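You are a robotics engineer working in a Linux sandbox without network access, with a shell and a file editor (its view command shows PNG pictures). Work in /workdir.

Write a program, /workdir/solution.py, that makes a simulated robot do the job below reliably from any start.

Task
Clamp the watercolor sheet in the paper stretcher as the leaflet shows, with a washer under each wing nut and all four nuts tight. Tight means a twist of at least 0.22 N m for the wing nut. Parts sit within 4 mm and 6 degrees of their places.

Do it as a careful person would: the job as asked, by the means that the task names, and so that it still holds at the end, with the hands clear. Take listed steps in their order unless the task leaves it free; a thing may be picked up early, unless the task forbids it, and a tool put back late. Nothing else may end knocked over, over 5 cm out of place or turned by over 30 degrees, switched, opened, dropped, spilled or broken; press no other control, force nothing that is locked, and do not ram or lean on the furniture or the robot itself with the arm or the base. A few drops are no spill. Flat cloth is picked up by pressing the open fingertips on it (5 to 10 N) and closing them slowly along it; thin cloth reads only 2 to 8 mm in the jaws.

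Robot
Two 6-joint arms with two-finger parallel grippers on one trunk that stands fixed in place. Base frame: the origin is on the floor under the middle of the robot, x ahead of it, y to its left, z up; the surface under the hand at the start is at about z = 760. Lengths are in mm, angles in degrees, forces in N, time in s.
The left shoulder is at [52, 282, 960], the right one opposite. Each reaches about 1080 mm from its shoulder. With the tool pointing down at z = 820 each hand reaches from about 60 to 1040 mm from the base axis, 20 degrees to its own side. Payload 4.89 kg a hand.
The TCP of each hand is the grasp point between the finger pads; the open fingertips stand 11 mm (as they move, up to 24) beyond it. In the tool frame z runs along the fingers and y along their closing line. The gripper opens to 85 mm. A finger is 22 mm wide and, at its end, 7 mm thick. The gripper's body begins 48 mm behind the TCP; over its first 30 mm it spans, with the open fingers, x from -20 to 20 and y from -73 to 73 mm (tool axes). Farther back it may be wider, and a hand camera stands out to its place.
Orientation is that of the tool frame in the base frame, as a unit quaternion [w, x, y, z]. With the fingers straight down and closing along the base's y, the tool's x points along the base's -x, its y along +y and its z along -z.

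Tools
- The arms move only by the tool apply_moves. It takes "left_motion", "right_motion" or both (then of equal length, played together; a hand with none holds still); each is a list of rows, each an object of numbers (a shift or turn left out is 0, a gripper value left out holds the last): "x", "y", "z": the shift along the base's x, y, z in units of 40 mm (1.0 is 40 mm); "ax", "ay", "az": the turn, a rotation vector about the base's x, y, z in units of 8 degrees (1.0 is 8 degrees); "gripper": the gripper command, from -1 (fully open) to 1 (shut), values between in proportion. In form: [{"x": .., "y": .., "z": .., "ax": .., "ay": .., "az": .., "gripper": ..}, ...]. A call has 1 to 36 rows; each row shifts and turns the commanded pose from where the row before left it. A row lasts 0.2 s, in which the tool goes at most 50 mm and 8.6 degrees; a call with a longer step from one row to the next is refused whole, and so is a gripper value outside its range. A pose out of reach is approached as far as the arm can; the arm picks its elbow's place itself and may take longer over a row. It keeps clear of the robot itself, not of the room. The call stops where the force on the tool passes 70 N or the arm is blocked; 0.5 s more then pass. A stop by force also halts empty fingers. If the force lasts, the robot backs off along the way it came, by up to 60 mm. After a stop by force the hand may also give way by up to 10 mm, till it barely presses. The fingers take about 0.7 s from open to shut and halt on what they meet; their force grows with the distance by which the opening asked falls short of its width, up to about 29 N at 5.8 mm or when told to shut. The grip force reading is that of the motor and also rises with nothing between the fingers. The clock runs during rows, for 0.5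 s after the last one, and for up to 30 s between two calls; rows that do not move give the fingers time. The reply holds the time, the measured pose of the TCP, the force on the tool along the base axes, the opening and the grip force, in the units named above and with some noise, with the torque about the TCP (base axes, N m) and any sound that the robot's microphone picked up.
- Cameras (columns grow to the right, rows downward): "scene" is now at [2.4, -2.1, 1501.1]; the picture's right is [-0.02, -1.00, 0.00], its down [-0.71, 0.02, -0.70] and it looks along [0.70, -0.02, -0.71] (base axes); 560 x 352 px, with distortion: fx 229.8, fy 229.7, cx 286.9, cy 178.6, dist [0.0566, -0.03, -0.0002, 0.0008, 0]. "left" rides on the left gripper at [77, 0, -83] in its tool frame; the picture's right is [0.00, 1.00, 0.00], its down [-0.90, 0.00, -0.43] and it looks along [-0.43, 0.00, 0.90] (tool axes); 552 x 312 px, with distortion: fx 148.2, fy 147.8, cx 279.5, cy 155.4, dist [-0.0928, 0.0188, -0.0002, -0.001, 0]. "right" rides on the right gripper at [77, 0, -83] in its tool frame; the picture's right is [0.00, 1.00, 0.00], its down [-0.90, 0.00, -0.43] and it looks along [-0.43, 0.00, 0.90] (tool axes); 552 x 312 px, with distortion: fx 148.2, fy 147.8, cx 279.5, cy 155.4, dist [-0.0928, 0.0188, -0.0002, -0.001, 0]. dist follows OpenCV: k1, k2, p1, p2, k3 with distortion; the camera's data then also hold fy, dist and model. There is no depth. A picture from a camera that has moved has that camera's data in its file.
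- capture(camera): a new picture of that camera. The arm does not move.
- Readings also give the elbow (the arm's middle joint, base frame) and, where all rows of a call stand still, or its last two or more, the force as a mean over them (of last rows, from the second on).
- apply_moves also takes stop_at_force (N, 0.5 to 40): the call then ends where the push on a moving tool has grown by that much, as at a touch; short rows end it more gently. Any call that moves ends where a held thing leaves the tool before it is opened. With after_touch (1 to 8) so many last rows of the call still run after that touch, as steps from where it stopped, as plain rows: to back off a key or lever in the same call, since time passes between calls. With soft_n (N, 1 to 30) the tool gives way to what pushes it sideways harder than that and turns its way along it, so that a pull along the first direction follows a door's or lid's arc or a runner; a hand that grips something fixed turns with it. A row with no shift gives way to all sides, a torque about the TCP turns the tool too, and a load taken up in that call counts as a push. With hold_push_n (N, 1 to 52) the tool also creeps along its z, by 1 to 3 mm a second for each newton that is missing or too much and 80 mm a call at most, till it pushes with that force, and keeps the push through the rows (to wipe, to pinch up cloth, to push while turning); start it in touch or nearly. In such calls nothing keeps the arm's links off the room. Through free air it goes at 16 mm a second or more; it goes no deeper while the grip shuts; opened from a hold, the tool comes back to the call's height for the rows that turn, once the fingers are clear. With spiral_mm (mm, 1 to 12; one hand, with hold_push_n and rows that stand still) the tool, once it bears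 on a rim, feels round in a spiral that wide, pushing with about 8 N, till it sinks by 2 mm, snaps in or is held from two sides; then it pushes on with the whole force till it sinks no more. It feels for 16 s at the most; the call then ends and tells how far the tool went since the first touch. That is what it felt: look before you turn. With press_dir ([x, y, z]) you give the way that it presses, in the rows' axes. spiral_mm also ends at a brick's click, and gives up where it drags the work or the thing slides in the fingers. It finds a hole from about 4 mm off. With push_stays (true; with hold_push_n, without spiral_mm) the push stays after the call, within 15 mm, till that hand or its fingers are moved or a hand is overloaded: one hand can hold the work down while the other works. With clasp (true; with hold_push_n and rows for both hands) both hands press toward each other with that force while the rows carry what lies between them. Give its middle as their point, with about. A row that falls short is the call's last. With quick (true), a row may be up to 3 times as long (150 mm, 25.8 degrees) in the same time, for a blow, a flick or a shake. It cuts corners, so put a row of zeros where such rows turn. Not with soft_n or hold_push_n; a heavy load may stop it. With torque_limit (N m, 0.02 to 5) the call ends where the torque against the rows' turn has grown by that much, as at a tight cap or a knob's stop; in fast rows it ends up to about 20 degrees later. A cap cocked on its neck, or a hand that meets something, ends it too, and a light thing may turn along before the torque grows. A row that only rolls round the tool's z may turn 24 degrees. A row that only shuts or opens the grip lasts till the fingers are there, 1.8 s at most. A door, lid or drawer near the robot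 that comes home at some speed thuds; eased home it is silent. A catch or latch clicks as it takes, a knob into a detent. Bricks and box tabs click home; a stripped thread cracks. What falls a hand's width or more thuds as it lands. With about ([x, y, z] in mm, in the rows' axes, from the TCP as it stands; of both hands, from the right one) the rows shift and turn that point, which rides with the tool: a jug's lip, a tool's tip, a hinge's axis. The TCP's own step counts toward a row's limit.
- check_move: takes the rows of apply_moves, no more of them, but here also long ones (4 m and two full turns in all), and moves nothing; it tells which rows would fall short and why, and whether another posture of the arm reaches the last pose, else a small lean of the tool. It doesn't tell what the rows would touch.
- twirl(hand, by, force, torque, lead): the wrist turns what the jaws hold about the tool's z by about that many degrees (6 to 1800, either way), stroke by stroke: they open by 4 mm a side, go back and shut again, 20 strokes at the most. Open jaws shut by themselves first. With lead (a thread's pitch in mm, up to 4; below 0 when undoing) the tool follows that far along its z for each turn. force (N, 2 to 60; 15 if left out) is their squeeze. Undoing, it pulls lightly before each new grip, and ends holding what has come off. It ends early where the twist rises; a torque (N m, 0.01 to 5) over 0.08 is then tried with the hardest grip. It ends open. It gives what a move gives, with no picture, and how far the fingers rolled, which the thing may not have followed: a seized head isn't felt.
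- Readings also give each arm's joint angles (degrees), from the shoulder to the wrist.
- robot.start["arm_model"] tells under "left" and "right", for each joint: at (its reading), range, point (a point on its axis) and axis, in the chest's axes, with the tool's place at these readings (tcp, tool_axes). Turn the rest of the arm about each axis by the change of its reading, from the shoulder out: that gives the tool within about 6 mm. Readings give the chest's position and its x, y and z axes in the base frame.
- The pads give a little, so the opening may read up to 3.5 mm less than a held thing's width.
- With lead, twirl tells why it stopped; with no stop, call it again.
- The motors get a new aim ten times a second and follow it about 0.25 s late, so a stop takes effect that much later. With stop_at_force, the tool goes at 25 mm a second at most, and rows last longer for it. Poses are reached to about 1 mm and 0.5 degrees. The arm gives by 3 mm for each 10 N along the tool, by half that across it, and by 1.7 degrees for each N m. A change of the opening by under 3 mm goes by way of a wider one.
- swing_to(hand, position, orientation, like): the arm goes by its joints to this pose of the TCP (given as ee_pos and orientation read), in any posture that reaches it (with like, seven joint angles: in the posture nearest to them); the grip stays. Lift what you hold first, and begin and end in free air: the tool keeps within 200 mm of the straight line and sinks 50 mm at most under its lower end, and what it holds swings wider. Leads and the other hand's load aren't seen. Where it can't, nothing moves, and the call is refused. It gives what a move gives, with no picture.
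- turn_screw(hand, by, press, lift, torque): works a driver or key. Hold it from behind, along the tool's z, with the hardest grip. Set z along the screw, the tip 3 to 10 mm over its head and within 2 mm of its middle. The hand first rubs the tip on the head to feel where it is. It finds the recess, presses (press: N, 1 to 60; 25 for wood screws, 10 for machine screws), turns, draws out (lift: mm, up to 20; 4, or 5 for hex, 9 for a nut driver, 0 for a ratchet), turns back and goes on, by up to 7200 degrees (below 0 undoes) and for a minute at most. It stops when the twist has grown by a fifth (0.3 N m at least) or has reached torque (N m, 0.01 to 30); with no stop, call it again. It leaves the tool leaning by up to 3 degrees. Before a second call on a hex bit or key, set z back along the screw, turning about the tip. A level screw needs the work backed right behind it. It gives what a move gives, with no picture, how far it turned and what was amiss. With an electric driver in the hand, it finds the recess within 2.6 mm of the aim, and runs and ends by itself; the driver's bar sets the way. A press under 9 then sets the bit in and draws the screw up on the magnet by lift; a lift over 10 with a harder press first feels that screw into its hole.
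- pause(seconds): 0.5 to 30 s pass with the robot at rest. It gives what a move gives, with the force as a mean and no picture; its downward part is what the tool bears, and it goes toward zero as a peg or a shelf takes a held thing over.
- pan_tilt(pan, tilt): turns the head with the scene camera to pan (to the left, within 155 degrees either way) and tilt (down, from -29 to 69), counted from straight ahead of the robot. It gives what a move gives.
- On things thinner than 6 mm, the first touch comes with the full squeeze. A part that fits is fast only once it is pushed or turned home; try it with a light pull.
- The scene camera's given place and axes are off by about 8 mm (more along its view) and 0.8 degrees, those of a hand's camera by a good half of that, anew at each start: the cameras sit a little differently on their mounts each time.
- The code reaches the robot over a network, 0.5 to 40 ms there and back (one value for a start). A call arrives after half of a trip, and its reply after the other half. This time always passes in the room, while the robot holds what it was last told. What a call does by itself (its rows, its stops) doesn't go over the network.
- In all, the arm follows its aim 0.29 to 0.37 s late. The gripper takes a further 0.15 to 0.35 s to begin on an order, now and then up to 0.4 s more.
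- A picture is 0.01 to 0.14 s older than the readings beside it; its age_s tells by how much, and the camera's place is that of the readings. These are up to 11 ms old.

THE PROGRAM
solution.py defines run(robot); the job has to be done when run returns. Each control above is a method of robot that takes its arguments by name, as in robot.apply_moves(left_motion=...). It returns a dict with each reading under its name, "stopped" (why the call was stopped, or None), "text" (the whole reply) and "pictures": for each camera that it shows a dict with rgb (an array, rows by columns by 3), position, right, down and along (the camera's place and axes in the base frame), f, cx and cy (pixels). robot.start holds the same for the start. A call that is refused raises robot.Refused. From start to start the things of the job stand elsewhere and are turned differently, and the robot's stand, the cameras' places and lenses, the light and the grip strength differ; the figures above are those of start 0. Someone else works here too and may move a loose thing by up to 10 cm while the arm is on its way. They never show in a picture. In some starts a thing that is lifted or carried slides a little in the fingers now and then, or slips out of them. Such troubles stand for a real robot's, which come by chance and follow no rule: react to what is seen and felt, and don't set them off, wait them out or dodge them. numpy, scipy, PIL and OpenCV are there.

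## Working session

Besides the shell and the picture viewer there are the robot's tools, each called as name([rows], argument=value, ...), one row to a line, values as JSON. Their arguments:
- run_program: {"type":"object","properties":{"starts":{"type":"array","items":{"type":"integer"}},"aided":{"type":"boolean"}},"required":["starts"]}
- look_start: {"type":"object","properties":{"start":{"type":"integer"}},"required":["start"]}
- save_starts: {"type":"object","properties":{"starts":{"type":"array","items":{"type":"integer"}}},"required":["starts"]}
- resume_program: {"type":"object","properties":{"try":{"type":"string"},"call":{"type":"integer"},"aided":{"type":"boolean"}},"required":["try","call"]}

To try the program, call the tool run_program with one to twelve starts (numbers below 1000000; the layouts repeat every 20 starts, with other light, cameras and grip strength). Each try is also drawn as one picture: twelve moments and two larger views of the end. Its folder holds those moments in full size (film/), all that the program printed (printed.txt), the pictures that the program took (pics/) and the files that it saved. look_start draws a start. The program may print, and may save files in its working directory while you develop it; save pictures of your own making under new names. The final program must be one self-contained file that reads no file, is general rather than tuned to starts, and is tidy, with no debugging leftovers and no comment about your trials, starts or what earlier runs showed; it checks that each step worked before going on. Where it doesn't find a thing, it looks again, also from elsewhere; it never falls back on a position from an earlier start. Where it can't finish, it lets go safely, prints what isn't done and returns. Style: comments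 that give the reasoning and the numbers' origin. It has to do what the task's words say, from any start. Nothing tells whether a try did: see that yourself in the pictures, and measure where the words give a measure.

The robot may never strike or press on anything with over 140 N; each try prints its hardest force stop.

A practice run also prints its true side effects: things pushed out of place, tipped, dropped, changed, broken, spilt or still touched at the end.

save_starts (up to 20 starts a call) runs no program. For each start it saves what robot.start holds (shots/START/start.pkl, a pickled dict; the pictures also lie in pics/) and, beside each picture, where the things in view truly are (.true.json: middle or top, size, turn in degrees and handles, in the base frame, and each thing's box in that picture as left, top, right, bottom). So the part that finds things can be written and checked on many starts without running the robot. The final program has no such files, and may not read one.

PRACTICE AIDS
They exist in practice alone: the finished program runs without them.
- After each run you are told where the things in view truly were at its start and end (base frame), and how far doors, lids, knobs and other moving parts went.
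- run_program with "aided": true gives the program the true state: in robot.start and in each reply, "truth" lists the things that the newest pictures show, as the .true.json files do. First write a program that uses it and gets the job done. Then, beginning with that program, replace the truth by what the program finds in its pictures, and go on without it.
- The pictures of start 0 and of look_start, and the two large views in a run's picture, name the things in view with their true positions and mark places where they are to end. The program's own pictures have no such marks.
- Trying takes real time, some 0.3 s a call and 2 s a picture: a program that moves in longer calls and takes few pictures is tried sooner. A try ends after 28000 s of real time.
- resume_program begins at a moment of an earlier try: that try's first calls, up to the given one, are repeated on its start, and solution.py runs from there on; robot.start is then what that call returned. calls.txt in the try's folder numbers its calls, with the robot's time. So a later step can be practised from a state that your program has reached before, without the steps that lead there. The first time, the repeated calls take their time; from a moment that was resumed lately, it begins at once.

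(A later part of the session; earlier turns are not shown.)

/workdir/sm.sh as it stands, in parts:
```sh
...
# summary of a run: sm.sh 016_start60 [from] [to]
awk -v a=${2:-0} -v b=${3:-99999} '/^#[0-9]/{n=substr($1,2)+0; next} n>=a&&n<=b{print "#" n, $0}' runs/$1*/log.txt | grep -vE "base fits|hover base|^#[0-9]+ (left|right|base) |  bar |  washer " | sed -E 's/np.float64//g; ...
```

run_program(starts=[240,243,246,250,252,255])

```text
start 240: the program ran to its end; ended at 905 s after 595 calls; force stops 0; side effects: none; picture: runs/026_start240/film.png
truly, at the start (base frame, mm): paper stretcher middle [709.0, 85.0, 784.0], turned -100.0 degrees; watercolor sheet middle [770.0, 394.0, 785.0], turned -92.0 degrees; short lap bar middle [638.0, -145.0, 783.0], turned -90.0 degrees; long lap bar middle [758.0, -185.0, 783.0], turned -90.0 degrees; short lap bar middle [695.0, -145.0, 783.0], turned -90.0 degrees; long lap bar middle [815.0, -185.0, 783.0], turned -90.0 degrees; nylon washer middle [652.0, 487.0, 777.0], turned -92.0 degrees; nylon washer middle [650.0, 427.0, 777.0], turned -92.0 degrees; nylon washer middle [646.0, 308.0, 777.0], turned -92.0 degrees; wing nut middle [782.0, -396.0, 770.0], turned -62.0 degrees; wing nut middle [587.0, -340.0, 770.0], turned 68.0 degrees; wing nut middle [679.0, -411.0, 770.0], turned 56.0 degrees; wing nut middle [779.0, -335.0, 778.0], turned -70.0 degrees; stretcher bar board middle [728.0, -200.0, 768.0], turned -90.0 degrees; paper rest board middle [734.0, 395.0, 772.0], turned -92.0 degrees
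truly, at the end (base frame, mm): paper stretcher middle [708.0, 81.0, 784.0], turned -101.0 degrees; watercolor sheet middle [709.0, 82.0, 781.0], turned -101.0 degrees; short lap bar middle [727.0, 172.0, 788.0], turned -11.0 degrees; long lap bar middle [769.0, 70.0, 788.0], turned -101.0 degrees; short lap bar middle [691.0, -9.0, 788.0], turned 169.0 degrees; long lap bar middle [648.0, 94.0, 788.0], turned -101.0 degrees; nylon washer middle [786.0, 159.0, 798.0], turned -141.0 degrees; nylon washer middle [631.0, 3.0, 798.0], turned -142.0 degrees; nylon washer middle [667.0, 183.0, 798.0], turned -110.0 degrees; nylon washer middle [750.0, -22.0, 798.0], turned -158.0 degrees; wing nut middle [782.0, -396.0, 770.0], turned -62.0 degrees; wing nut middle [587.0, -340.0, 770.0], turned 68.0 degrees; wing nut middle [679.0, -411.0, 770.0], turned 56.0 degrees; wing nut middle [779.0, -335.0, 778.0], turned -70.0 degrees; stretcher bar board middle [728.0, -200.0, 768.0], turned -90.0 degrees; paper rest board middle [734.0, 395.0, 772.0], turned -92.0 degrees
truly, parts that move: watercolour set lid turns from 0 (shut) to 184 (open) degrees: -0 at the start, -0 to -0 on the way, -0 at the end
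#222 SETBACK forced drop 3 [658. 293. 797.] 0
#225 SETBACK slipped
#294 SETBACK forced drop 0 [666. 195. 796.] 0
#297 SETBACK slipped
#359 SETBACK forced drop 2 [772. 200. 760.] 46
#362 SETBACK slipped
#424 SETBACK forced drop 1 [762. 139. 760.] 61
#427 SETBACK slipped
#491 SETBACK the fingers do not get down beside the washer
#553 SETBACK the fingers do not get down beside the washer
#594 Done: the sheet is clamped and all four wing nuts are tight.

start 243: the program ran to its end; ended at 1289 s after 829 calls; force stops 0; side effects: tube black was pushed out of place; picture: runs/026_start243/film.png
truly, at the start (base frame, mm): paper stretcher middle [688.0, 48.0, 784.0], turned -91.0 degrees; watercolor sheet middle [722.0, 331.0, 785.0], turned -91.0 degrees; short lap bar middle [604.0, -172.0, 783.0], turned -104.0 degrees; long lap bar middle [708.0, -235.0, 783.0], turned -90.0 degrees; short lap bar middle [688.0, -424.0, 767.0], turned -177.0 degrees; long lap bar middle [765.0, -235.0, 783.0], turned -90.0 degrees; nylon washer middle [603.0, 424.0, 777.0], turned -91.0 degrees; nylon washer middle [602.0, 364.0, 777.0], turned -91.0 degrees; nylon washer middle [600.0, 304.0, 777.0], turned -91.0 degrees; nylon washer middle [598.0, 244.0, 777.0], turned -91.0 degrees; wing nut middle [740.0, -386.0, 778.0], turned -9.0 degrees; wing nut middle [531.0, -217.0, 770.0], turned -71.0 degrees; wing nut middle [553.0, -448.0, 770.0], turned 16.0 degrees; wing nut middle [601.0, -339.0, 778.0], turned 45.0 degrees; paper rest board middle [685.0, 332.0, 772.0], turned -91.0 degrees; stretcher bar board middle [678.0, -250.0, 768.0], turned -90.0 degrees
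truly, at the end (base frame, mm): paper stretcher middle [688.0, 48.0, 784.0], turned -89.0 degrees; watercolor sheet middle [687.0, 49.0, 781.0], turned -90.0 degrees; short lap bar middle [687.0, 141.0, 788.0], turned -179.0 degrees; long lap bar middle [626.0, 47.0, 788.0], turned -89.0 degrees; short lap bar middle [688.0, -44.0, 788.0], turned -180.0 degrees; long lap bar middle [749.0, 48.0, 788.0], turned -89.0 degrees; nylon washer middle [748.0, 140.0, 798.0], turned -81.0 degrees; nylon washer middle [688.0, 7.0, 784.0], turned -66.0 degrees; nylon washer middle [750.0, -44.0, 798.0], turned -158.0 degrees; wing nut middle [740.0, -386.0, 778.0], turned -9.0 degrees; wing nut middle [531.0, -217.0, 770.0], turned -71.0 degrees; wing nut middle [553.0, -448.0, 770.0], turned 16.0 degrees; wing nut middle [601.0, -339.0, 778.0], turned 45.0 degrees; stretcher bar board middle [678.0, -250.0, 768.0], turned -90.0 degrees; paper rest board middle [685.0, 334.0, 772.0], turned -92.0 degrees; empty half pan middle [895.0, -435.0, 767.0], turned -108.0 degrees
truly, parts that move: watercolour set lid turns from 0 (shut) to 184 (open) degrees: -0 at the start, -0 to -0 on the way, -0 at the end
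#227 SETBACK forced drop 2 [768. 177. 760.] 41
#230 SETBACK slipped
#271 SETBACK the washer did not lie flat
#332 SETBACK forced drop 1 [648. -15. 760.] 33
#335 SETBACK slipped
#408 SETBACK forced drop 3 [607. 355. 798.] 59
#411 SETBACK slipped
#452 SETBACK the washer did not lie flat
#540 SETBACK the fingers did not get hold of the washer
#559 SETBACK the fingers did not get hold of the washer
#586 SETBACK the fingers did not get hold of the washer
#632 SETBACK the fingers did not get hold of the washer
#663 SETBACK the fingers do not get down beside the washer
#693 SETBACK the fingers do not get down beside the washer
#758 SETBACK the fingers did not get hold of the washer
#783 SETBACK the fingers did not get hold of the washer
#803 SETBACK the fingers did not get hold of the washer
#826 SETBACK the fingers did not get hold of the washer
#828 Not done: a washer and what follows (the fingers did not get hold of the washer).

start 246: the program ran to its end; ended at 1433 s after 977 calls; force stops 1, the hardest at 70 N; side effects: none; picture: runs/026_start246/film.png
truly, at the start (base frame, mm): paper stretcher middle [687.0, 59.0, 784.0], turned -78.0 degrees; watercolor sheet middle [764.0, 350.0, 785.0], turned -90.0 degrees; short lap bar middle [638.0, -195.0, 783.0], turned -90.0 degrees; long lap bar middle [758.0, -235.0, 783.0], turned -90.0 degrees; short lap bar middle [695.0, -195.0, 783.0], turned -90.0 degrees; long lap bar middle [815.0, -235.0, 783.0], turned -90.0 degrees; nylon washer middle [643.0, 440.0, 777.0], turned -90.0 degrees; nylon washer middle [643.0, 380.0, 777.0], turned -90.0 degrees; nylon washer middle [643.0, 320.0, 777.0], turned -90.0 degrees; nylon washer middle [643.0, 260.0, 777.0], turned -90.0 degrees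; wing nut middle [592.0, -179.0, 770.0], turned -155.0 degrees; wing nut middle [608.0, -412.0, 770.0], turned -5.0 degrees; wing nut middle [626.0, -457.0, 770.0], turned 149.0 degrees; wing nut middle [724.0, -490.0, 770.0], turned -40.0 degrees; paper rest board middle [728.0, 350.0, 772.0], turned -90.0 degrees; stretcher bar board middle [728.0, -250.0, 768.0], turned -90.0 degrees
truly, at the end (base frame, mm): paper stretcher middle [687.0, 58.0, 784.0], turned -78.0 degrees; watercolor sheet middle [688.0, 60.0, 781.0], turned -78.0 degrees; short lap bar middle [668.0, 149.0, 788.0], turned 12.0 degrees; long lap bar middle [747.0, 72.0, 788.0], turned -78.0 degrees; short lap bar middle [707.0, -31.0, 788.0], turned -168.0 degrees; long lap bar middle [626.0, 45.0, 788.0], turned -78.0 degrees; nylon washer middle [681.0, 92.0, 784.0], turned -158.0 degrees; nylon washer middle [765.0, -18.0, 798.0], turned -110.0 degrees; wing nut middle [592.0, -179.0, 770.0], turned -155.0 degrees; wing nut middle [608.0, -412.0, 770.0], turned -5.0 degrees; wing nut middle [626.0, -457.0, 770.0], turned 149.0 degrees; wing nut middle [724.0, -490.0, 770.0], turned -40.0 degrees; stretcher bar board middle [728.0, -250.0, 768.0], turned -90.0 degrees; paper rest board middle [728.0, 350.0, 772.0], turned -90.0 degrees; empty half pan middle [945.0, -435.0, 767.0], turned -108.0 degrees; white paint tube middle [943.0, -515.0, 764.0], turned -85.0 degrees
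truly, parts that move: watercolour set lid turns from 0 (shut) to 184 (open) degrees: -0 at the start, -0 to -0 on the way, -0 at the end
#212 SETBACK forced drop 0 [608. 140. 796.] 0
#215 SETBACK slipped
#288 SETBACK forced drop 1 [665. -16. 760.] 0
#291 SETBACK slipped
#342 SETBACK the fingers do not get down beside the washer
#403 SETBACK the fingers do not get down beside the washer
#457 SETBACK forced drop 2 [774. -55. 760.] 48
#460 SETBACK slipped
#559 SETBACK the fingers did not get hold of the washer
#642 SETBACK the washer did not lie flat
#670 SETBACK forced drop 3 [683.  91. 805.] 0
#673 SETBACK slipped
#744 SETBACK the fingers did not get hold of the washer
#771 SETBACK the fingers did not get hold of the washer
#816 SETBACK the fingers did not get hold of the washer
#849 SETBACK the fingers did not get hold of the washer
#876 SETBACK the fingers did not get hold of the washer
#944 SETBACK the fingers did not get hold of the washer
#974 SETBACK the fingers do not get down beside the washer
#976 Not done: a washer and what follows (the fingers do not get down beside the washer).

start 250: the program ran to its end; ended at 845 s after 572 calls; force stops 0; side effects: none; picture: runs/026_start250/film.png
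truly, at the start (base frame, mm): paper stretcher middle [612.0, 62.0, 784.0], turned -179.0 degrees; watercolor sheet middle [674.0, 395.0, 785.0], turned -90.0 degrees; short lap bar middle [532.0, -140.0, 783.0], turned -87.0 degrees; long lap bar middle [647.0, -205.0, 781.0], turned 87.0 degrees; short lap bar middle [589.0, -137.0, 783.0], turned -87.0 degrees; long lap bar middle [711.0, -172.0, 783.0], turned -87.0 degrees; nylon washer middle [554.0, 486.0, 777.0], turned -90.0 degrees; nylon washer middle [553.0, 426.0, 777.0], turned -90.0 degrees; nylon washer middle [553.0, 366.0, 777.0], turned -90.0 degrees; nylon washer middle [553.0, 306.0, 777.0], turned -90.0 degrees; wing nut middle [549.0, -386.0, 770.0], turned 35.0 degrees; wing nut middle [524.0, -311.0, 778.0], turned -133.0 degrees; wing nut middle [708.0, -324.0, 778.0], turned -69.0 degrees; wing nut middle [601.0, -397.0, 770.0], turned -38.0 degrees; paper rest board middle [638.0, 395.0, 772.0], turned -90.0 degrees; stretcher bar board middle [625.0, -191.0, 768.0], turned -87.0 degrees
truly, at the end (base frame, mm): paper stretcher middle [612.0, 61.0, 784.0], turned -179.0 degrees; watercolor sheet middle [612.0, 62.0, 781.0], turned -179.0 degrees; short lap bar middle [705.0, 63.0, 788.0], turned -89.0 degrees; long lap bar middle [613.0, -1.0, 788.0], turned 1.0 degrees; short lap bar middle [520.0, 59.0, 788.0], turned -89.0 degrees; long lap bar middle [612.0, 122.0, 788.0], turned 1.0 degrees; nylon washer middle [520.0, 120.0, 798.0], turned -91.0 degrees; nylon washer middle [706.0, 2.0, 798.0], turned 130.0 degrees; nylon washer middle [522.0, -3.0, 798.0], turned -66.0 degrees; nylon washer middle [703.0, 124.0, 798.0], turned 37.0 degrees; wing nut middle [549.0, -386.0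, 770.0], turned 35.0 degrees; wing nut middle [524.0, -311.0, 778.0], turned -133.0 degrees; wing nut middle [708.0, -324.0, 778.0], turned -69.0 degrees; wing nut middle [601.0, -397.0, 770.0], turned -38.0 degrees; stretcher bar board middle [625.0, -191.0, 768.0], turned -87.0 degrees; empty half pan middle [845.0, -385.0, 767.0], turned -108.0 degrees
truly, parts that move: watercolour set lid turns from 0 (shut) to 184 (open) degrees: -0 at the start, -0 to -0 on the way, -0 at the end
#213 SETBACK forced drop 1 [673. 103. 760.] 36
#216 SETBACK slipped
#264 SETBACK the fingers do not get down beside the washer
#345 SETBACK forced drop 3 [560. 359. 798.] 60
#348 SETBACK slipped
#410 SETBACK forced drop 0 [651. 155. 805.] 0
#413 SETBACK slipped
#508 SETBACK forced drop 2 [636. 158. 760.] 51
#511 SETBACK slipped
#571 Done: the sheet is clamped and all four wing nuts are tight.

start 252: the program ran to its end; ended at 1108 s after 769 calls; force stops 2, the hardest at 70 N; side effects: none; picture: runs/026_start252/film.png
truly, at the start (base frame, mm): paper stretcher middle [755.0, 50.0, 784.0], turned -90.0 degrees; watercolor sheet middle [764.0, 350.0, 785.0], turned -90.0 degrees; short lap bar middle [638.0, -195.0, 783.0], turned -90.0 degrees; long lap bar middle [758.0, -235.0, 783.0], turned -90.0 degrees; short lap bar middle [695.0, -195.0, 783.0], turned -90.0 degrees; long lap bar middle [815.0, -235.0, 783.0], turned -90.0 degrees; nylon washer middle [643.0, 440.0, 777.0], turned -90.0 degrees; nylon washer middle [643.0, 380.0, 777.0], turned -90.0 degrees; nylon washer middle [643.0, 320.0, 777.0], turned -90.0 degrees; nylon washer middle [643.0, 260.0, 777.0], turned -90.0 degrees; wing nut middle [685.0, -308.0, 778.0], turned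 108.0 degrees; wing nut middle [587.0, -205.0, 770.0], turned -48.0 degrees; wing nut middle [589.0, -52.0, 770.0], turned 76.0 degrees; wing nut middle [672.0, -386.0, 778.0], turned -89.0 degrees; stretcher bar board middle [728.0, -250.0, 768.0], turned -90.0 degrees; paper rest board middle [728.0, 350.0, 772.0], turned -90.0 degrees
truly, at the end (base frame, mm): paper stretcher middle [756.0, 49.0, 784.0], turned -90.0 degrees; watercolor sheet middle [756.0, 50.0, 781.0], turned -90.0 degrees; short lap bar middle [755.0, 142.0, 788.0], turned 0.0 degrees; long lap bar middle [817.0, 49.0, 788.0], turned -90.0 degrees; short lap bar middle [756.0, -44.0, 788.0], turned -180.0 degrees; long lap bar middle [694.0, 49.0, 788.0], turned -90.0 degrees; nylon washer middle [817.0, -43.0, 798.0], turned -89.0 degrees; nylon washer middle [792.0, -11.0, 784.0], turned -83.0 degrees; nylon washer middle [858.0, -30.0, 764.0], turned -173.0 degrees; wing nut middle [685.0, -308.0, 778.0], turned 108.0 degrees; wing nut middle [587.0, -205.0, 770.0], turned -48.0 degrees; wing nut middle [589.0, -52.0, 770.0], turned 76.0 degrees; wing nut middle [672.0, -386.0, 778.0], turned -89.0 degrees; stretcher bar board middle [728.0, -250.0, 768.0], turned -90.0 degrees; empty half pan middle [945.0, -435.0, 767.0], turned -108.0 degrees; paper rest board middle [728.0, 349.0, 772.0], turned -90.0 degrees
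truly, parts that move: watercolour set lid turns from 0 (shut) to 184 (open) degrees: -0 at the start, -0 to -0 on the way, -0 at the end
#237 SETBACK forced drop 2 [853. -26. 760.] 0
#240 SETBACK slipped
#296 SETBACK the fingers did not get hold of the washer
#348 SETBACK forced drop 3 [637. 371. 798.] 0
#351 SETBACK slipped
#449 SETBACK the fingers do not get down beside the washer
#484 SETBACK forced drop 1 [792. -18. 760.] 0
#487 SETBACK slipped
#525 SETBACK the fingers do not get down beside the washer
#560 SETBACK the fingers did not get hold of the washer
#586 SETBACK the right hand cannot reach [905. -55. 868.]
#626 SETBACK the fingers did not get hold of the washer
#673 SETBACK the fingers did not get hold of the washer
#710 SETBACK the fingers did not get hold of the washer
#724 SETBACK the right hand cannot reach [917. 142. 848.]
#766 SETBACK the fingers did not get hold of the washer
#768 Not done: a washer and what follows (the fingers did not get hold of the washer).

start 255: the program ran to its end; ended at 1255 s after 825 calls; force stops 1, the hardest at 70 N; side effects: none; picture: runs/026_start255/film.png
truly, at the start (base frame, mm): paper stretcher middle [560.0, 41.0, 784.0], turned 176.0 degrees; watercolor sheet middle [614.0, 300.0, 785.0], turned -90.0 degrees; short lap bar middle [488.0, -245.0, 783.0], turned -90.0 degrees; long lap bar middle [608.0, -285.0, 783.0], turned -90.0 degrees; short lap bar middle [545.0, -245.0, 783.0], turned -90.0 degrees; long lap bar middle [676.0, -267.0, 783.0], turned 79.0 degrees; nylon washer middle [493.0, 390.0, 777.0], turned -90.0 degrees; nylon washer middle [493.0, 330.0, 777.0], turned -90.0 degrees; nylon washer middle [493.0, 270.0, 777.0], turned -90.0 degrees; nylon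 washer middle [493.0, 210.0, 777.0], turned -90.0 degrees; wing nut middle [623.0, -422.0, 778.0], turned 162.0 degrees; wing nut middle [450.0, -252.0, 770.0], turned 101.0 degrees; wing nut middle [483.0, -484.0, 770.0], turned 15.0 degrees; wing nut middle [475.0, -531.0, 770.0], turned 3.0 degrees; stretcher bar board middle [578.0, -300.0, 768.0], turned -90.0 degrees; paper rest board middle [578.0, 300.0, 772.0], turned -90.0 degrees
truly, at the end (base frame, mm): paper stretcher middle [559.0, 44.0, 784.0], turned 175.0 degrees; watercolor sheet middle [558.0, 45.0, 781.0], turned 175.0 degrees; short lap bar middle [651.0, 36.0, 788.0], turned -95.0 degrees; long lap bar middle [552.0, -17.0, 788.0], turned 175.0 degrees; short lap bar middle [466.0, 53.0, 788.0], turned -95.0 degrees; long lap bar middle [563.0, 105.0, 788.0], turned -5.0 degrees; nylon washer middle [645.0, -25.0, 798.0], turned -95.0 degrees; nylon washer middle [462.0, -8.0, 798.0], turned -112.0 degrees; nylon washer middle [656.0, 97.0, 798.0], turned -90.0 degrees; nylon washer middle [605.0, 148.0, 769.0], turned -109.0 degrees; wing nut middle [623.0, -422.0, 778.0], turned 162.0 degrees; wing nut middle [450.0, -252.0, 770.0], turned 101.0 degrees; wing nut middle [483.0, -484.0, 770.0], turned 15.0 degrees; wing nut middle [475.0, -531.0, 770.0], turned 3.0 degrees; stretcher bar board middle [578.0, -300.0, 768.0], turned -90.0 degrees; paper rest board middle [578.0, 300.0, 772.0], turned -90.0 degrees
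truly, parts that move: watercolour set lid turns from 0 (shut) to 184 (open) degrees: -0 at the start, -0 to -0 on the way, -0 at the end
#219 SETBACK forced drop 2 [599. 136. 760.] 54
#222 SETBACK slipped
#268 SETBACK the fingers do not get down beside the washer
#316 SETBACK forced drop 0 [468.  53. 800.] 0
#319 SETBACK slipped
#389 SETBACK forced drop 3 [499. 382. 799.] 0
#392 SETBACK slipped
#472 SETBACK the fingers do not get down beside the washer
#549 SETBACK the fingers did not get hold of the washer
#573 SETBACK the fingers did not get hold of the washer
#598 SETBACK the fingers did not get hold of the washer
#644 SETBACK the fingers did not get hold of the washer
#667 SETBACK the fingers did not get hold of the washer
#721 SETBACK the fingers did not get hold of the washer
#742 SETBACK the fingers did not get hold of the washer
#766 SETBACK the fingers did not get hold of the washer
#822 SETBACK the fingers did not get hold of the washer
#824 Not done: a washer and what follows (the fingers did not get hold of the washer).
```

```bash
cd /workdir; cat sm.sh; for r in 243; do echo == $r; awk '/== a washer/{f=1} f' runs/026_start$r/log.txt | grep -v '^#[0-9]* \(t\|look\)' | grep -v 'base fits\|hover\|DEPTH\|SEATED\|^take\|^  washer \[\]' | sed 's/array//g; s/np.float64//g' | cut -c1-330; done
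```

```text
#!/bin/bash
# summary of a run: sm.sh 016_start60 [from] [to]
awk -v a=${2:-0} -v b=${3:-99999} '/^#[0-9]/{n=substr($1,2)+0; next} n>=a&&n<=b{print "#" n, $0}' runs/$1*/log.txt | grep -vE "base fits|hover base|^#[0-9]+ (left|right|base) |  bar |  washer " | sed -E 's/np.float64//g; s/array//g; s/([0-9]\.[0-9]{2})[0-9]+/\1/g; s/ +/ /g; s/\[ /[/g; s/ \]/]/g' | cut -c1-${4:-130}
== 243
== a washer
  washer [(([598.07, 244.93, 775.  ]), 0.8008951115290533)]
locate washer [597.5  244.49 775.  ] -> (([598.07, 244.93, 775.  ]), 0.0, 0.0)
SETBACK forced drop 2 [768. 177. 760.] 41
SETBACK slipped
CHECK washer 0.04 [-3.34  0.85  0.  ] False
  changes [(([736., 188., 766.]), 0.071, 0), (([601., 239., 766.]), 0.062, 1), (([714., 185., 782.]), 0.036, 0), (([841., 322., 766.]), 0.03, 0), (([841., 370., 766.]), 0.029, 0), (([828., 388., 782.]), 0.028, 0), (([813., 371., 798.]), 0.026, 0)]
  stray 0.27 [733.07 185.75 770.5 ] 0.41 [733.67 186.95 769.8 ] 40
locate washer [736.37 188.35 766.  ] -> (([733.85, 188.55, 767.89]), -117.8, 40.1)
STAND [0.39 0.87 2.15]
SETBACK the washer did not lie flat
CHECK washer 0.01 [-3.23  0.07  0.  ] False
  stray 0.49 [688.26   4.36 783.3 ] 0.5 [687.56   3.66 783.3 ] 11
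locate washer [687.56   3.66 780.8 ] -> (([688.26,   4.36, 780.8 ]), 0.0, 0.0)
CHECK washer 0.75 [1.29 0.31 0.  ] True
== a washer
  washer [(([600.07, 304.55, 775.  ]), 0.8068437618566383)]
locate washer [599.15 304.44 775.  ] -> (([600.07, 304.55, 775.  ]), 0.0, 0.0)
SETBACK forced drop 1 [648. -15. 760.] 33
SETBACK slipped
CHECK washer 0.12 [ 3.71 -4.83  0.  ] False
  changes [(([630., 131., 798.]), 0.066, 0), (([601., 301., 766.]), 0.064, 1), (([690.,  -8., 782.]), 0.064, 0), (([600., 241., 766.]), 0.061, 1), (([619., 151., 798.]), 0.038, 0), (([618., 316., 798.]), 0.027, 0), (([604., 278., 798.]), 0.026, 0)]
  stray 0.71 [627.17 142.75 797.3 ] 0.75 [627.17 142.05 797.3 ] 11
locate washer [629.87 131.35 798.  ] -> (([627.17, 142.75, 794.8 ]), 0.0, 0.0)
  stray 0.55 [689.87  -0.85 784.  ] 0.58 [689.87  -0.85 783.3 ] 11
locate washer [689.87  -8.15 782.  ] -> (([689.87,  -0.85, 781.5 ]), 0.0, 0.0)
SPIRAL 11.4 [-0.34 -1.73]
CHECK washer 0.76 [-0.43 -0.24  0.  ] True
== a washer
  washer [(([601.24, 365.08, 775.  ]), 0.8242725287013645)]
locate washer [600.8  364.67 775.  ] -> (([601.24, 365.08, 775.  ]), 0.0, 0.0)
SETBACK forced drop 3 [607. 355. 798.] 59
SETBACK slipped
CHECK washer 0.07 [-0.16  0.48  0.  ] False
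  changes [(([637., 218., 766.]), 0.081, 0), (([745., -32., 798.]), 0.078, 0), (([630., 131., 798.]), 0.066, 0), (([600., 301., 766.]), 0.061, 1), (([601., 239., 766.]), 0.058, 1), (([768., -34., 766.]), 0.055, 0), (([604., 364., 766.]), 0.054, 1)]
  stray 0.06 [622.67 205.05 763.9 ] 0.39 [631.37 223.65 778.  ] 90
locate washer [637.37 218.35 766.  ] -> (([628.95, 223.  , 778.  ]), 20.0, 90.0)
STAND [ 0.06  1.46 -0.08]
SETBACK the washer did not lie flat
CHECK washer 0.06 [2.24 3.31 0.  ] False
  washer [(([602.75, 425.43, 775.  ]), 0.8075037340375255)]
locate washer [602.31 425.17 775.  ] -> (([602.75, 425.43, 775.  ]), 0.0, 0.0)
SPIRAL 10.2 [-0.72  1.68]
CHECK washer 0.75 [ 0.28 -1.41  0.  ] True
== a washer
  changes [(([600., 301., 766.]), 0.064, 1), (([606., 238., 766.]), 0.063, 1), (([636., 130., 798.]), 0.059, 0), (([603., 424., 766.]), 0.056, 1), (([606., 362., 766.]), 0.054, 1), (([688.,   5., 782.]), 0.053, 2), (([769., -34., 766.]), 0.049, 0)]
  stray 0.66 [625.87 141.85 798.  ] 0.71 [624.57 141.15 799.19] 16
locate washer [635.87 129.85 798.  ] -> (([625.87, 141.85, 795.5 ]), 0.0, 0.0)
  stray 0.1 [764.07 -44.35 776.8 ] 0.32 [761.37 -42.35 785.95] 80
locate washer [769.37 -33.65 766.  ] -> (([758.91, -42.35, 785.52]), 0.0, 80.0)
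  stray 0.11 [783.67 104.55 778.2 ] 0.33 [781.67  99.15 804.35] 61
locate washer [772.37 111.85 766.  ] -> (([779.48,  99.04, 803.14]), 20.0, 61.1)
SETBACK the fingers did not get hold of the washer
CHECK washer 0.0 [0. 0. 0.] False
  stray 0.16 [792.78  83.64 761.1 ] 0.34 [794.88 107.04 770.25] 56
locate washer [779.48  99.04 803.14] -> (([792.84, 106.76, 768.84]), 18.5, 55.5)
SETBACK the fingers did not get hold of the washer
CHECK washer 0.1 [ 4.07 -1.07  0.  ] False
  stray 0.14 [796.24 116.16 761.1 ] 0.38 [801.54 108.16 768.85] 75
locate washer [792.84 106.76 768.84] -> (([799.12, 108.16, 768.2 ]), 0.0, 75.0)
SETBACK the fingers did not get hold of the washer
CHECK washer 0.03 [ 3.35 -0.34  0.  ] False
  changes [(([861., 191., 782.]), 0.069, 0), (([861., 103., 782.]), 0.064, 0), (([606., 238., 766.]), 0.062, 1), (([601., 301., 766.]), 0.062, 1), (([690.,   2., 766.]), 0.06, 2), (([802.,  10., 782.]), 0.06, 0), (([861., -17., 798.]), 0.058, 0)]
  stray 0.04 [869.57 206.05 770.5 ] 0.19 [874.27 194.05 791.5 ] 75
locate washer [860.87 191.35 782.  ] -> None
  stray 0.07 [869.47 115.55 798.7 ] 0.36 [875.57  87.45 805.05] 70
locate washer [860.87 102.85 782.  ] -> (([873.25,  87.83, 804.21]), -20.0, 70.3)
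SETBACK the fingers did not get hold of the washer
CHECK washer 0.03 [ 3.67 -0.24  0.  ] False
  stray 0.11 [885.25  75.23 795.9 ] 0.34 [886.55  75.93 777.55] 70
locate washer [873.25  87.83 804.21] -> (([884.2 ,  76.15, 776.7 ]), 0.0, 70.1)
BLOCKED [-0.54 -0.79 40.99]
BLOCKED [ 0.95 -0.23 22.59]
BLOCKED [0.25 0.42 9.19]
SETBACK the fingers do not get down beside the washer
CHECK washer 0.17 [-0.95 -5.55  0.  ] False
  stray 0.1 [894.2   78.15 797.3 ] 0.38 [898.2   74.85 770.95] 71
locate washer [884.2   76.15 776.7 ] -> (([895.85,  75.02, 770.13]), -20.0, 70.7)
BLOCKED [ 1.4  -0.62 53.09]
BLOCKED [ 0.7   0.05 35.69]
BLOCKED [ 0.89 -1.18 17.39]
SETBACK the fingers do not get down beside the washer
CHECK washer 0.11 [ 2.19 -4.43  0.  ] False
  changes [(([601., 301., 766.]), 0.063, 1), (([606., 238., 766.]), 0.061, 1), (([816.,  17., 766.]), 0.06, 0), (([790.,   8., 798.]), 0.059, 0), (([601., 424., 766.]), 0.058, 1), (([861., 187., 782.]), 0.058, 0), (([ 790., -110.,  798.]), 0.057, 0)]
  stray 0.05 [815.17  31.35 761.1 ] 0.19 [801.17  32.05 768.85] 80
locate washer [815.87  17.35 766.  ] -> None
  stray 0.11 [790.37  -5.05 761.1 ] 0.21 [790.97  23.05 768.6 ] 90
locate washer [790.37   8.35 798.  ] -> None
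  stray 0.03 [848.87 174.25 782.6 ] 0.1 [875.57 190.85 806.9 ] 110
locate washer [860.87 186.85 782.  ] -> None
  stray 0.07 [789.67 -98.85 797.3 ] 0.34 [797.67 -96.15 785.95] 75
locate washer [ 790.37 -110.15  798.  ] -> (([795.25, -96.15, 785.3 ]), 0.0, 75.0)
SETBACK the fingers did not get hold of the washer
CHECK washer 0.19 [ 0.77 -5.33  0.  ] False
  stray 0.1 [796.65 -86.85 761.1 ] 0.48 [795.35 -80.75 804.8 ] 80
locate washer [795.25 -96.15 785.3 ] -> (([792.89, -80.75, 804.37]), 0.0, 80.0)
SETBACK the fingers did not get hold of the washer
CHECK washer 0.15 [ 0.98 -5.51  0.  ] False
  stray 0.13 [795.59 -74.75 761.8 ] 0.34 [798.19 -65.35 785.95] 75
locate washer [792.89 -80.75 804.37] -> (([795.78, -65.35, 785.3 ]), 0.0, 75.0)
SETBACK the fingers did not get hold of the washer
CHECK washer 0.0 [ 0.01 -0.    0.  ] False
  stray 0.13 [795.78 -74.65 761.1 ] 0.35 [801.18 -52.75 770.25] 76
locate washer [795.78 -65.35 785.3 ] -> (([798.75, -52.73, 769.66]), 26.4, 76.2)
SETBACK the fingers did not get hold of the washer
Not done: a washer and what follows (the fingers did not get hold of the washer).
```

```bash
cd /workdir && cat > ws.sh <<'EOF'
#!/bin/bash
awk -v a=${2:-0} -v b=${3:-99999} '/== a washer/{f=1} /^#[0-9]/{n=substr($1,2)+0; if(f&&n>=a&&n<=b&&/passed|70 N/)print; next} f&&n>=a&&n<=b{print "#" n, $0}' runs/$1*/log.txt | grep -v 'base fits\|hover\|DEPTH\|SEATED\|^#[0-9]* take\|  washer \[\|CHECK.*False\|SETBACK slipped' | sed -E 's/array//g; s/np.float64//g; s/([0-9])\.[0-9]*([] ,]+[-0-9 .]*\])/\1\2/g; s/([0-9])\.[0-9]*([] ,]+[-0-9 .]*\])/\1\2/g; s/([0-9])\.[0-9]*\]/\1]/g; s/ +/ /g; s/[()]//g' | cut -c1-${4:-170}
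EOF
chmod +x ws.sh; ./ws.sh 026_start246 0 760; echo; ./ws.sh 026_start255 0 560
```

```text
#186 == a washer
#199 locate washer [642 259 775. ] -> [642.74, 260, 775 ], 0.0, 0.0
#212 SETBACK forced drop 0 [608 140 796] 0
#226 changes [[680., 201, 766], 0.086, 0, [650., 254, 766], 0.068, 1, [824., 93, 782], 0.06, 0, [834., 71, 766], 0.058, 0, [782., 2, 782], 0.036, 0, [815., 114, 798], 0.0
#237 stray 0.67 [679 199 762.5 ] 0.67 [679 200 762.5 ] 5
#237 locate washer [679 201 766. ] -> [679.72, 199, 760 ], 0.0, 0.0
#244 BLOCKED [-0 0 20]
#251 BLOCKED [0 0 8]
#272 CHECK washer 0.9 [ 0 -0 0. ] True
#272 == a washer
#277 locate washer [642 320 775. ] -> [642.73, 320 , 775 ], 0.0, 0.0
#288 SETBACK forced drop 1 [665 -16 760] 0
#302 changes [[663., -18, 782], 0.073, 0, [645., 317, 766], 0.068, 1, [650., 254, 766], 0.067, 1, [870., -45, 766], 0.047, 0, [824., 96, 782], 0.044, 0, [833., 74, 766], 
#314 stray 0.09 [668 -6 796.6 ] 0.31 [666 -7 791] 65
#314 locate washer [663 -17 782. ] -> [665.09, -8, 790], 42.1, 65.3
#322 BLOCKED [0 0 7]
#329 BLOCKED [0 0 7]
#336 BLOCKED [ 0 -0 7]
#342 SETBACK the fingers do not get down beside the washer
#357 stray 0.57 [673 -2 782.6 ] 0.58 [673 -2 782.6 ] 5
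#357 locate washer [678 12 790] -> [673.55, -2, 780 ], 0.0, 0.0
#364 BLOCKED [-0 -0 14]
#371 BLOCKED [ 0 -0 10]
#379 BLOCKED [ 0 -0 9]
#387 BLOCKED [ 0 -0 10]
#395 BLOCKED [ 0 0 10]
#403 SETBACK the fingers do not get down beside the washer
#418 stray 0.57 [687 17 782.6 ] 0.57 [687 17 782.6 ] 0
#418 locate washer [687 19 780.1 ] -> [687.99, 17, 780 ], 0.0, 0.0
#438 CHECK washer 0.74 [-1 -0 0. ] True
#438 == a washer
#444 locate washer [642 380 775. ] -> [642.89, 380, 775 ], 0.0, 0.0
#457 SETBACK forced drop 2 [774 -55 760] 48
#471 changes [[762., -7, 798], 0.077, 0, [645., 315, 766], 0.069, 1, [650., 252, 766], 0.067, 1, [647., 378, 766], 0.066, 1, [776., -25, 766], 0.056, 0, [828., -97, 798],
#480 stray 0.61 [766 -18 795.9 ] 0.67 [767 -18 795.2 ] 11
#480 locate washer [762 -7 798. ] -> [766.92, -18, 793 ], 0.0, 0.0
#491 stray 0.59 [767 -16 795.9 ] 0.59 [767 -17 796.6 ] 5
#491 locate washer [775 -25 766. ] -> [767.72, -16, 793 ], 0.0, 0.0
#498 locate washer [642 440 775. ] -> [643.32, 441, 775 ], 0.0, 0.0
#521 CHECK washer 0.77 [ 0 -0 0. ] True
#521 == a washer
#527 changes [[645., 315, 766], 0.067, 1, [650., 254, 766], 0.067, 1, [653., 434, 766], 0.065, 0, [651., 375, 766], 0.061, 1, [830., -97, 798], 0.054, 0, [ 840., -117, 78
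#538 stray 0.07 [646 437 769.1 ] 0.11 [646 449 785] 76
#538 locate washer [652 433 766. ] -> None
#549 stray 0.08 [817 -92 783.3 ] 0.28 [843 -93 767.9 ] 90
#549 locate washer [829 -97 798. ] -> [844.47, -96, 767 ], 100.0, 90.0
#559 SETBACK the fingers did not get hold of the washer
#564 t800 r n8 [ 901 -157 853] yaw 0.1 lean 0.6 F [-0 -0 0] T [ 0 -0 0] w 32.0 stopped in row 8 right hand: the force on the tool passed its limit at 70 N the readings ar
#572 changes [[762., -9, 798], 0.076, 0, [650., 254, 766], 0.068, 1, [645., 317, 766], 0.066, 1, [653., 375, 766], 0.062, 1, [653., 434, 766], 0.062, 0, [776., -27, 766],
#583 stray 0.64 [767 -18 796.6 ] 0.67 [767 -18 795.2 ] 10
#583 locate washer [762 -8 798. ] -> [767.62, -18, 794 ], 0.0, 0.0
#595 stray 0.07 [646 437 769.8 ] 0.11 [646 449 785] 75
#595 locate washer [652 433 766. ] -> None
#608 stray 0.51 [767 -19 798.7 ] 0.53 [766 -19 799] 10
#608 locate washer [775 -26 766. ] -> [767.02, -19, 796 ], 0.0, 0.0
#620 stray 0.07 [ 847 -130 761.1 ] 0.36 [ 849 -128 770] 60
#620 locate washer [ 838 -115 782. ] -> [ 847.16, -128, 769 ], 0.0, 60.0
#627 BLOCKED [0 0 7]
#640 STAND [ 0 -0 3]
#642 SETBACK the washer did not lie flat
#657 stray 0.56 [680 102 783.3 ] 0.58 [680 102 783.3 ] 5
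#657 locate washer [678 101 780.8 ] -> [680.84, 102, 780 ], 0.0, 0.0
#670 SETBACK forced drop 3 [683 91 805] 0
#683 changes [[764., -9, 798], 0.073, 0, [650., 252, 766], 0.067, 1, [647., 315, 766], 0.066, 1, [653., 434, 766], 0.065, 0, [819., 102, 798], 0.064, 0, [651., 375, 766],
#694 stray 0.68 [767 -18 795.9 ] 0.7 [767 -18 795.9 ] 10
#694 locate washer [763 -8 798. ] -> [767.02, -18, 793 ], 0.0, 0.0
#706 stray 0.07 [642 439 771.9 ] 0.12 [642 449 792.2 ] 80
#706 locate washer [652 433 766. ] -> None
#713 changes [[762., -9, 798], 0.075, 0, [650., 254, 766], 0.068, 1, [818., 108, 798], 0.067, 0, [828., 86, 782], 0.066, 0, [653., 375, 766], 0.065, 1, [645., 317, 766], 
#724 stray 0.61 [766 -18 798. ] 0.63 [766 -18 797.3 ] 10
#724 locate washer [762 -8 798. ] -> [766.22, -18, 795 ], 0.0, 0.0
#734 stray 0.12 [814 108 761.1 ] 0.23 [821 113 772] 70
#734 locate washer [817 108 798. ] -> [818.67, 113, 771 ], 0.0, 70.0
#744 SETBACK the fingers did not get hold of the washer

#192 == a washer
#205 locate washer [493 209 775. ] -> [492.85, 210, 775 ], 0.0, 0.0
#219 SETBACK forced drop 2 [599 136 760] 54
#233 changes [[605., 148, 766], 0.069, 0, [493., 209, 766], 0.065, 1, [ 595., -184, 782], 0.064, 0, [415., 476, 798], 0.048, 0, [722., 391, 798], 0.039, 0, [503., 190, 79
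#245 stray 0.06 [618 136 771.2 ] 0.32 [604 149 770. ] 90
#245 locate washer [605 147 766. ] -> [607.15, 149, 770 ], 160.0, 90.0
#254 BLOCKED [-0 -0 8]
#261 BLOCKED [ 0 0 12]
#268 BLOCKED [ 0 0 14]
#268 SETBACK the fingers do not get down beside the washer
#278 locate washer [493 270 775. ] -> [492.75, 270, 775 ], 0.0, 0.0
#300 CHECK washer 0.8 [0 1 0. ] True
#300 == a washer
#305 locate washer [493 330 775. ] -> [492.84, 330, 775 ], 0.0, 0.0
#316 SETBACK forced drop 0 [468 53 800] 0
#330 changes [[457., 4, 798], 0.092, 0, [494., 328, 766], 0.07, 1, [605., 149, 766], 0.068, 1, [494., 269, 782], 0.067, 1, [494., 209, 782], 0.066, 1, [ 494., -199, 798],
#340 stray 0.8 [452 4 798. ] 0.8 [452 4 798. ] 0
#340 locate washer [456 3 798. ] -> [452.9 , 4, 795 ], 0.0, 0.0
#347 BLOCKED [-0 0 11]
#363 SPIRAL 11.52 [ 0 -0]
#369 CHECK washer 0.83 [-0 0 0. ] True
#369 == a washer
#375 locate washer [493 390 775. ] -> [492.73, 390, 775 ], 0.0, 0.0
#389 SETBACK forced drop 3 [499 382 799] 0
#403 changes [[515., 368, 766], 0.072, 0, [607., 148, 766], 0.07, 1, [494., 328, 766], 0.067, 1, [494., 271, 782], 0.067, 1, [494., 389, 782], 0.066, 1, [494., 209, 782],
#414 stray 0.72 [514 368 771.2 ] 0.73 [514 368 771.9 ] 5
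#414 locate washer [515 368 766. ] -> [514.1 , 368, 768 ], 0.0, 0.0
#436 CHECK washer 0.97 [ 0 -0 0. ] True
#436 == a washer
#448 stray 0.07 [620 142 763.2 ] 0.31 [603 148 770. ] 90
#448 locate washer [607 149 770. ] -> [606.2 , 147, 770 ], 160.0, 90.0
#457 BLOCKED [0 1 8]
#464 BLOCKED [-0 -0 13]
#472 BLOCKED [ 0 0 14]
#472 SETBACK the fingers do not get down beside the washer
#483 changes [[494., 331, 782], 0.071, 1, [493., 209, 782], 0.069, 1, [494., 389, 782], 0.069, 1, [602., 143, 766], 0.067, 2, [494., 271, 782], 0.066, 1, [646., 91, 798],
#493 stray 0.71 [655 97 796.6 ] 0.71 [655 97 796.6 ] 0
#493 locate washer [645 90 798. ] -> [655.9 , 97, 794 ], 0.0, 0.0
#505 stray 0.53 [645 -23 798.7 ] 0.55 [645 -24 799] 10
#505 locate washer [660 -12 766. ] -> [645.5 , -23, 796 ], 0.0, 0.0
#516 stray 0.05 [ 493 -209 798. ] 0.19 [ 492 -205 770.7 ] 90
#516 locate washer [ 494 -198 798. ] -> None
#528 stray 0.42 [654 95 797.3 ] 0.45 [654 96 801] 7
#528 locate washer [665 80 766. ] -> [654.7 , 95, 794 ], 0.0, 0.0
#540 stray 0.07 [683 34 795.9 ] 0.23 [679 51 784.8 ] 48
#540 locate washer [671 42 766. ] -> [677.55, 51, 783], 0.0, 48.0
#549 SETBACK the fingers did not get hold of the washer
```

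```bash
cd /workdir && ./ws.sh 026_start252 0 560; echo; ./ws.sh 026_start240 420; echo;  ./ws.sh 026_start250 210 330; grep -h "stopped" runs/026*/log.txt | grep -v "as much as\|left the tool" | cut -c1-260
```

```text
#207 == a washer
#220 locate washer [643 259 775. ] -> [642.69, 259, 775 ], 0.0, 0.0
#237 SETBACK forced drop 2 [853 -26 760] 0
#251 changes [[860., -31, 766], 0.083, 0, [837., -28, 798], 0.073, 0, [651., 252, 766], 0.062, 1, [836., 48, 798], 0.049, 0, [852., -10, 782], 0.048, 0, [842., 84, 766], 
#253 t397 r n9 [902 -99 856] yaw -0.0 lean 0.2 F [-0 -0 0] T [-0 0 -0] w 32.0 stopped in row 9 right hand: the force on the tool passed its limit at 70 N the readings are
#263 stray 0.18 [839 -19 797.3 ] 0.43 [851 -29 772] 10
#263 locate washer [837 -28 798. ] -> [851.49, -29, 769], 0.0, 10.0
#269 BLOCKED [-0 -0 11]
#274 BLOCKED [ 0 -0 24]
#279 BLOCKED [ 0 -0 24]
#288 BLOCKED [-0 0 11]
#296 SETBACK the fingers did not get hold of the washer
#306 locate washer [643 319 775. ] -> [642.66, 319, 775 ], 0.0, 0.0
#332 CHECK washer 0.81 [0 0 0. ] True
#332 == a washer
#337 locate washer [643 379 775. ] -> [642.89, 379, 775 ], 0.0, 0.0
#348 SETBACK forced drop 3 [637 371 798] 0
#362 changes [[617., 387, 766], 0.083, 0, [860., -31, 766], 0.081, 1, [693., 131, 798], 0.077, 0, [837., -28, 798], 0.07, 0, [645., 315, 766], 0.064, 1, [650., 252, 766],
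#367 locate washer [616 387 766. ] -> [642.43, 438, 775 ], 0.0, 0.0
#392 CHECK washer 0.87 [-0 -0 0. ] True
#392 == a washer
#403 stray 0.07 [647 435 763.9 ] 0.1 [644 441 783.6 ] 80
#403 locate washer [643 439 775. ] -> None
#416 stray 0.66 [857 -29 763.9 ] 0.68 [856 -30 765] 5
#416 locate washer [851 -29 769] -> [857.49, -29, 761 ], 0.0, 0.0
#423 BLOCKED [-8 0 22]
#428 BLOCKED [ 1 2 20]
#433 BLOCKED [ 1 3 20]
#438 BLOCKED [-3 0 20]
#449 BLOCKED [-1 0 4]
#449 SETBACK the fingers do not get down beside the washer
#460 changes [[617., 386, 766], 0.084, 0, [896., -70, 798], 0.083, 0, [699., -31, 766], 0.073, 0, [653., 437, 766], 0.067, 1, [645., 315, 766], 0.067, 1, [924., -76, 766]
#471 stray 0.76 [618 386 771.2 ] 0.76 [618 386 771.2 ] 0
#471 locate washer [616 385 766. ] -> [618.03, 386, 768 ], 0.0, 0.0
#484 SETBACK forced drop 1 [792 -18 760] 0
#498 changes [[896., -70, 798], 0.082, 0, [653., 435, 766], 0.066, 1, [645., 377, 766], 0.065, 1, [924., -76, 766], 0.063, 0, [860., -30, 766], 0.062, 2, [650., 252, 766]
#508 stray 0.11 [893 -63 781.9 ] 0.36 [882 -69 769] 76
#508 locate washer [895 -70 798. ] -> [880. , -69, 768], -26.4, 76.2
#510 BLOCKED [ 0 0 51]
#515 BLOCKED [ 0 0 18]
#525 BLOCKED [0 0 4]
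#525 SETBACK the fingers do not get down beside the washer
#540 stray 0.1 [894 -57 797.3 ] 0.37 [894 -63 779] 71
#540 locate washer [880 -69 768] -> [891.64, -64, 778], 20.0, 70.7
#543 BLOCKED [-0 0 35]
#552 BLOCKED [-1 -0 12]
#560 SETBACK the fingers did not get hold of the washer

#424 SETBACK forced drop 1 [762 139 760] 61
#438 changes [[632., 14, 798], 0.072, 0, [764., 125, 782], 0.068, 0, [650., 363, 766], 0.063, 1, [647., 305, 766], 0.062, 1, [664., 483, 766], 0.057, 0, [653., 425, 766],
#447 stray 0.65 [631 3 798. ] 0.65 [631 3 798. ] 5
#447 locate washer [632 13 798. ] -> [631.76, 3, 795 ], 0.0, 0.0
#458 stray 0.1 [754 132 795.9 ] 0.43 [760 130 790.1 ] 85
#458 locate washer [764 124 782. ] -> [757.97, 130, 789], 0.0, 85.0
#467 BLOCKED [ 0 -0 9]
#474 BLOCKED [ 0 -0 9]
#485 BLOCKED [-0 0 9]
#491 SETBACK the fingers do not get down beside the washer
#508 stray 0.6 [746 128 784. ] 0.62 [746 128 783] 7
#508 locate washer [736 116 789] -> [746.86, 128, 781 ], 0.0, 0.0
#517 BLOCKED [-0 1 8]
#525 BLOCKED [-0 -0 14]
#533 BLOCKED [-0 -0 14]
#540 BLOCKED [0 0 8]
#548 BLOCKED [-0 -0 8]
#553 SETBACK the fingers do not get down beside the washer
#570 stray 0.47 [725 114 783.3 ] 0.48 [725 114 782] 5
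#570 locate washer [725 114 781.5 ] -> [725.73, 114, 780 ], 0.0, 0.0
#594 CHECK washer 0.77 [-0 0 0. ] True
#594 Done: the sheet is clamped and all four wing nuts are tight.

#213 SETBACK forced drop 1 [673 103 760] 36
#227 changes [[668., 25, 798], 0.082, 0, [563., 299, 766], 0.066, 0, [690., 20, 766], 0.04, 0, [485., 422, 798], 0.04, 0, [548., 316, 766], 0.029, 1, [656., 458, 766], 0.
#237 stray 0.09 [668 23 795.9 ] 0.4 [674 22 788.7 ] 85
#237 locate washer [667 24 798. ] -> [671.85, 22, 788], 0.0, 85.0
#244 BLOCKED [ 0 -0 10]
#251 BLOCKED [-0 0 10]
#258 BLOCKED [ 0 0 10]
#264 SETBACK the fingers do not get down beside the washer
#279 stray 0.57 [660 29 784.7 ] 0.58 [660 29 783] 5
#279 locate washer [653 39 788] -> [660.75, 29, 782 ], 0.0, 0.0
#287 BLOCKED [ 0 0 13]
#294 BLOCKED [-0 0 14]
#302 BLOCKED [-0 0 14]
#320 SPIRAL 10.62 [-3 -0]
#326 CHECK washer 0.81 [1 0 0. ] True
#326 == a washer
#337 t541 l n3 [664.8 183.7 819.2] yaw 0.3 lean 0.3 F [0.8 0.  1.3] T [ 0.01 -0.01 -0.02] w 18.9 {'hold_push_n': 5, 'spiral_mm': 4, 'press_dir': [0, 0, -1]} stopped in row 3 (left hand): it sank and bears again, or is held from two sides; the commanded pose 
#383 t585 r n3 [747.4 -44.6 819.3] yaw 0.3 lean 0.3 F [-0.5 -0.3  1.2] T [ 0.05 -0.02  0.01] w 18.9 {'hold_push_n': 5, 'spiral_mm': 4, 'press_dir': [0, 0, -1]} stopped in row 3 (right hand): it sank and bears again, or is held from two sides; the commanded pos
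#564 t800 r n8 [ 901.2 -157.   853.1] yaw 0.1 lean 0.6 F [-0.3 -0.3  0.4] T [ 0.   -0.01  0.01] w 32.0  stopped in row 8 (right hand): the force on the tool passed its limit at 70 N (the readings are from 
#71 t128 r n3 [704.3  66.2 808.5] yaw -88.1 lean 0.5 F [ 0.  -0.6 -0.4] T [-0.01  0.   -0.04] w 25.8 {'hold_push_n': 5, 'spiral_mm': 4, 'press_dir': [0, 0, -1]} stopped in row 3 (right hand): it sank and bears again, or is held from two sides; the commanded po
#320 t490 r n3 [693.8 123.  820.4] yaw 0.5 lean 0.3 F [-0.5  0.5  0.1] T [ 0.02 -0.03 -0.01] w 19.5 {'hold_push_n': 5, 'spiral_mm': 4, 'press_dir': [0, 0, -1]} stopped in row 3 (right hand): it sank and bears again, or is held from two sides; the commanded pos
#387 t592 l n3 [520.1  -3.4 819.1] yaw 0.1 lean 0.3 F [1.  0.4 0.8] T [0.01 0.01 0.01] w 19.1 {'hold_push_n': 5, 'spiral_mm': 4, 'press_dir': [0, 0, -1]} stopped in row 3 (left hand): it sank and bears again, or is held from two sides; the commanded pose 
#483 t716 r n3 [712.8   2.  820.1] yaw 0.2 lean 0.2 F [1.4 0.2 1.6] T [ 0.    0.   -0.01] w 20.0 {'hold_push_n': 5, 'spiral_mm': 4, 'press_dir': [0, 0, -1]} stopped in row 3 (right hand): it sank and bears again, or is held from two sides; the commanded pos 
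#565 t834 r n3 [511.6 119.7 819.4] yaw -0.1 lean 0.4 F [ 0.8 -0.5  0.8] T [ 0.01  0.01 -0.02] w 19.9 {'hold_push_n': 5, 'spiral_mm': 4, 'press_dir': [0, 0, -1]} stopped in row 3 (right hand): it sank and bears again, or is held from two sides; the commanded po
#135 t213 r n3 [694.5  47.9 809.7] yaw -90.1 lean 0.6 F [ 0.5 -0.2  1.1] T [ 0.01 -0.02 -0.03] w 25.8 {'hold_push_n': 5, 'spiral_mm': 4, 'press_dir': [0, 0, -1]} stopped in row 3 (right hand): it sank and bears again, or is held from two sides; the commanded p
#253 t397 r n9 [902.1 -99.2 856.1] yaw -0.0 lean 0.2 F [-0.2 -0.9  0.8] T [-0.01  0.01 -0.01] w 32.0  stopped in row 9 (right hand): the force on the tool passed its limit at 70 N (the readings are from 
#642 t924 l n4 [949.8 267.9 858.5] yaw 0.2 lean 0.4 F [-0.4  0.1  1.2] T [-0.02  0.01 -0.02] w 32.0  stopped in row 4 (left hand): the force on the tool passed its limit at 70 N (the readings are from  
#175 t289 r n3 [553.6 -16.4 810.3] yaw -4.7 lean 1.0 F [0.  0.9 0.9] T [ 0.04 -0.09  0.  ] w 26.1 {'hold_push_n': 5, 'spiral_mm': 4, 'press_dir': [0, 0, -1]} stopped in row 3 (right hand): it sank and bears again, or is held from two sides; the commanded pos 
#363 t550 r n3 [455.6  -8.2 819.2] yaw 0.3 lean 0.1 F [-0.1  0.5  2. ] T [ 0.   -0.04 -0.02] w 18.1 {'hold_push_n': 5, 'spiral_mm': 4, 'press_dir': [0, 0, -1]} stopped in row 3 (right hand): it sank and bears again, or is held from two sides; the commanded pos
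#603 t904 r n13 [757.4  -0.8 842.2] yaw 0.6 lean 0.3 F [ 0.4 -0.8 -0.7] T [-0.01  0.03  0.  ] w 31.9  stopped in row 13 (right hand): the force on the tool passed its limit at 70 N (the readings are fro 
```

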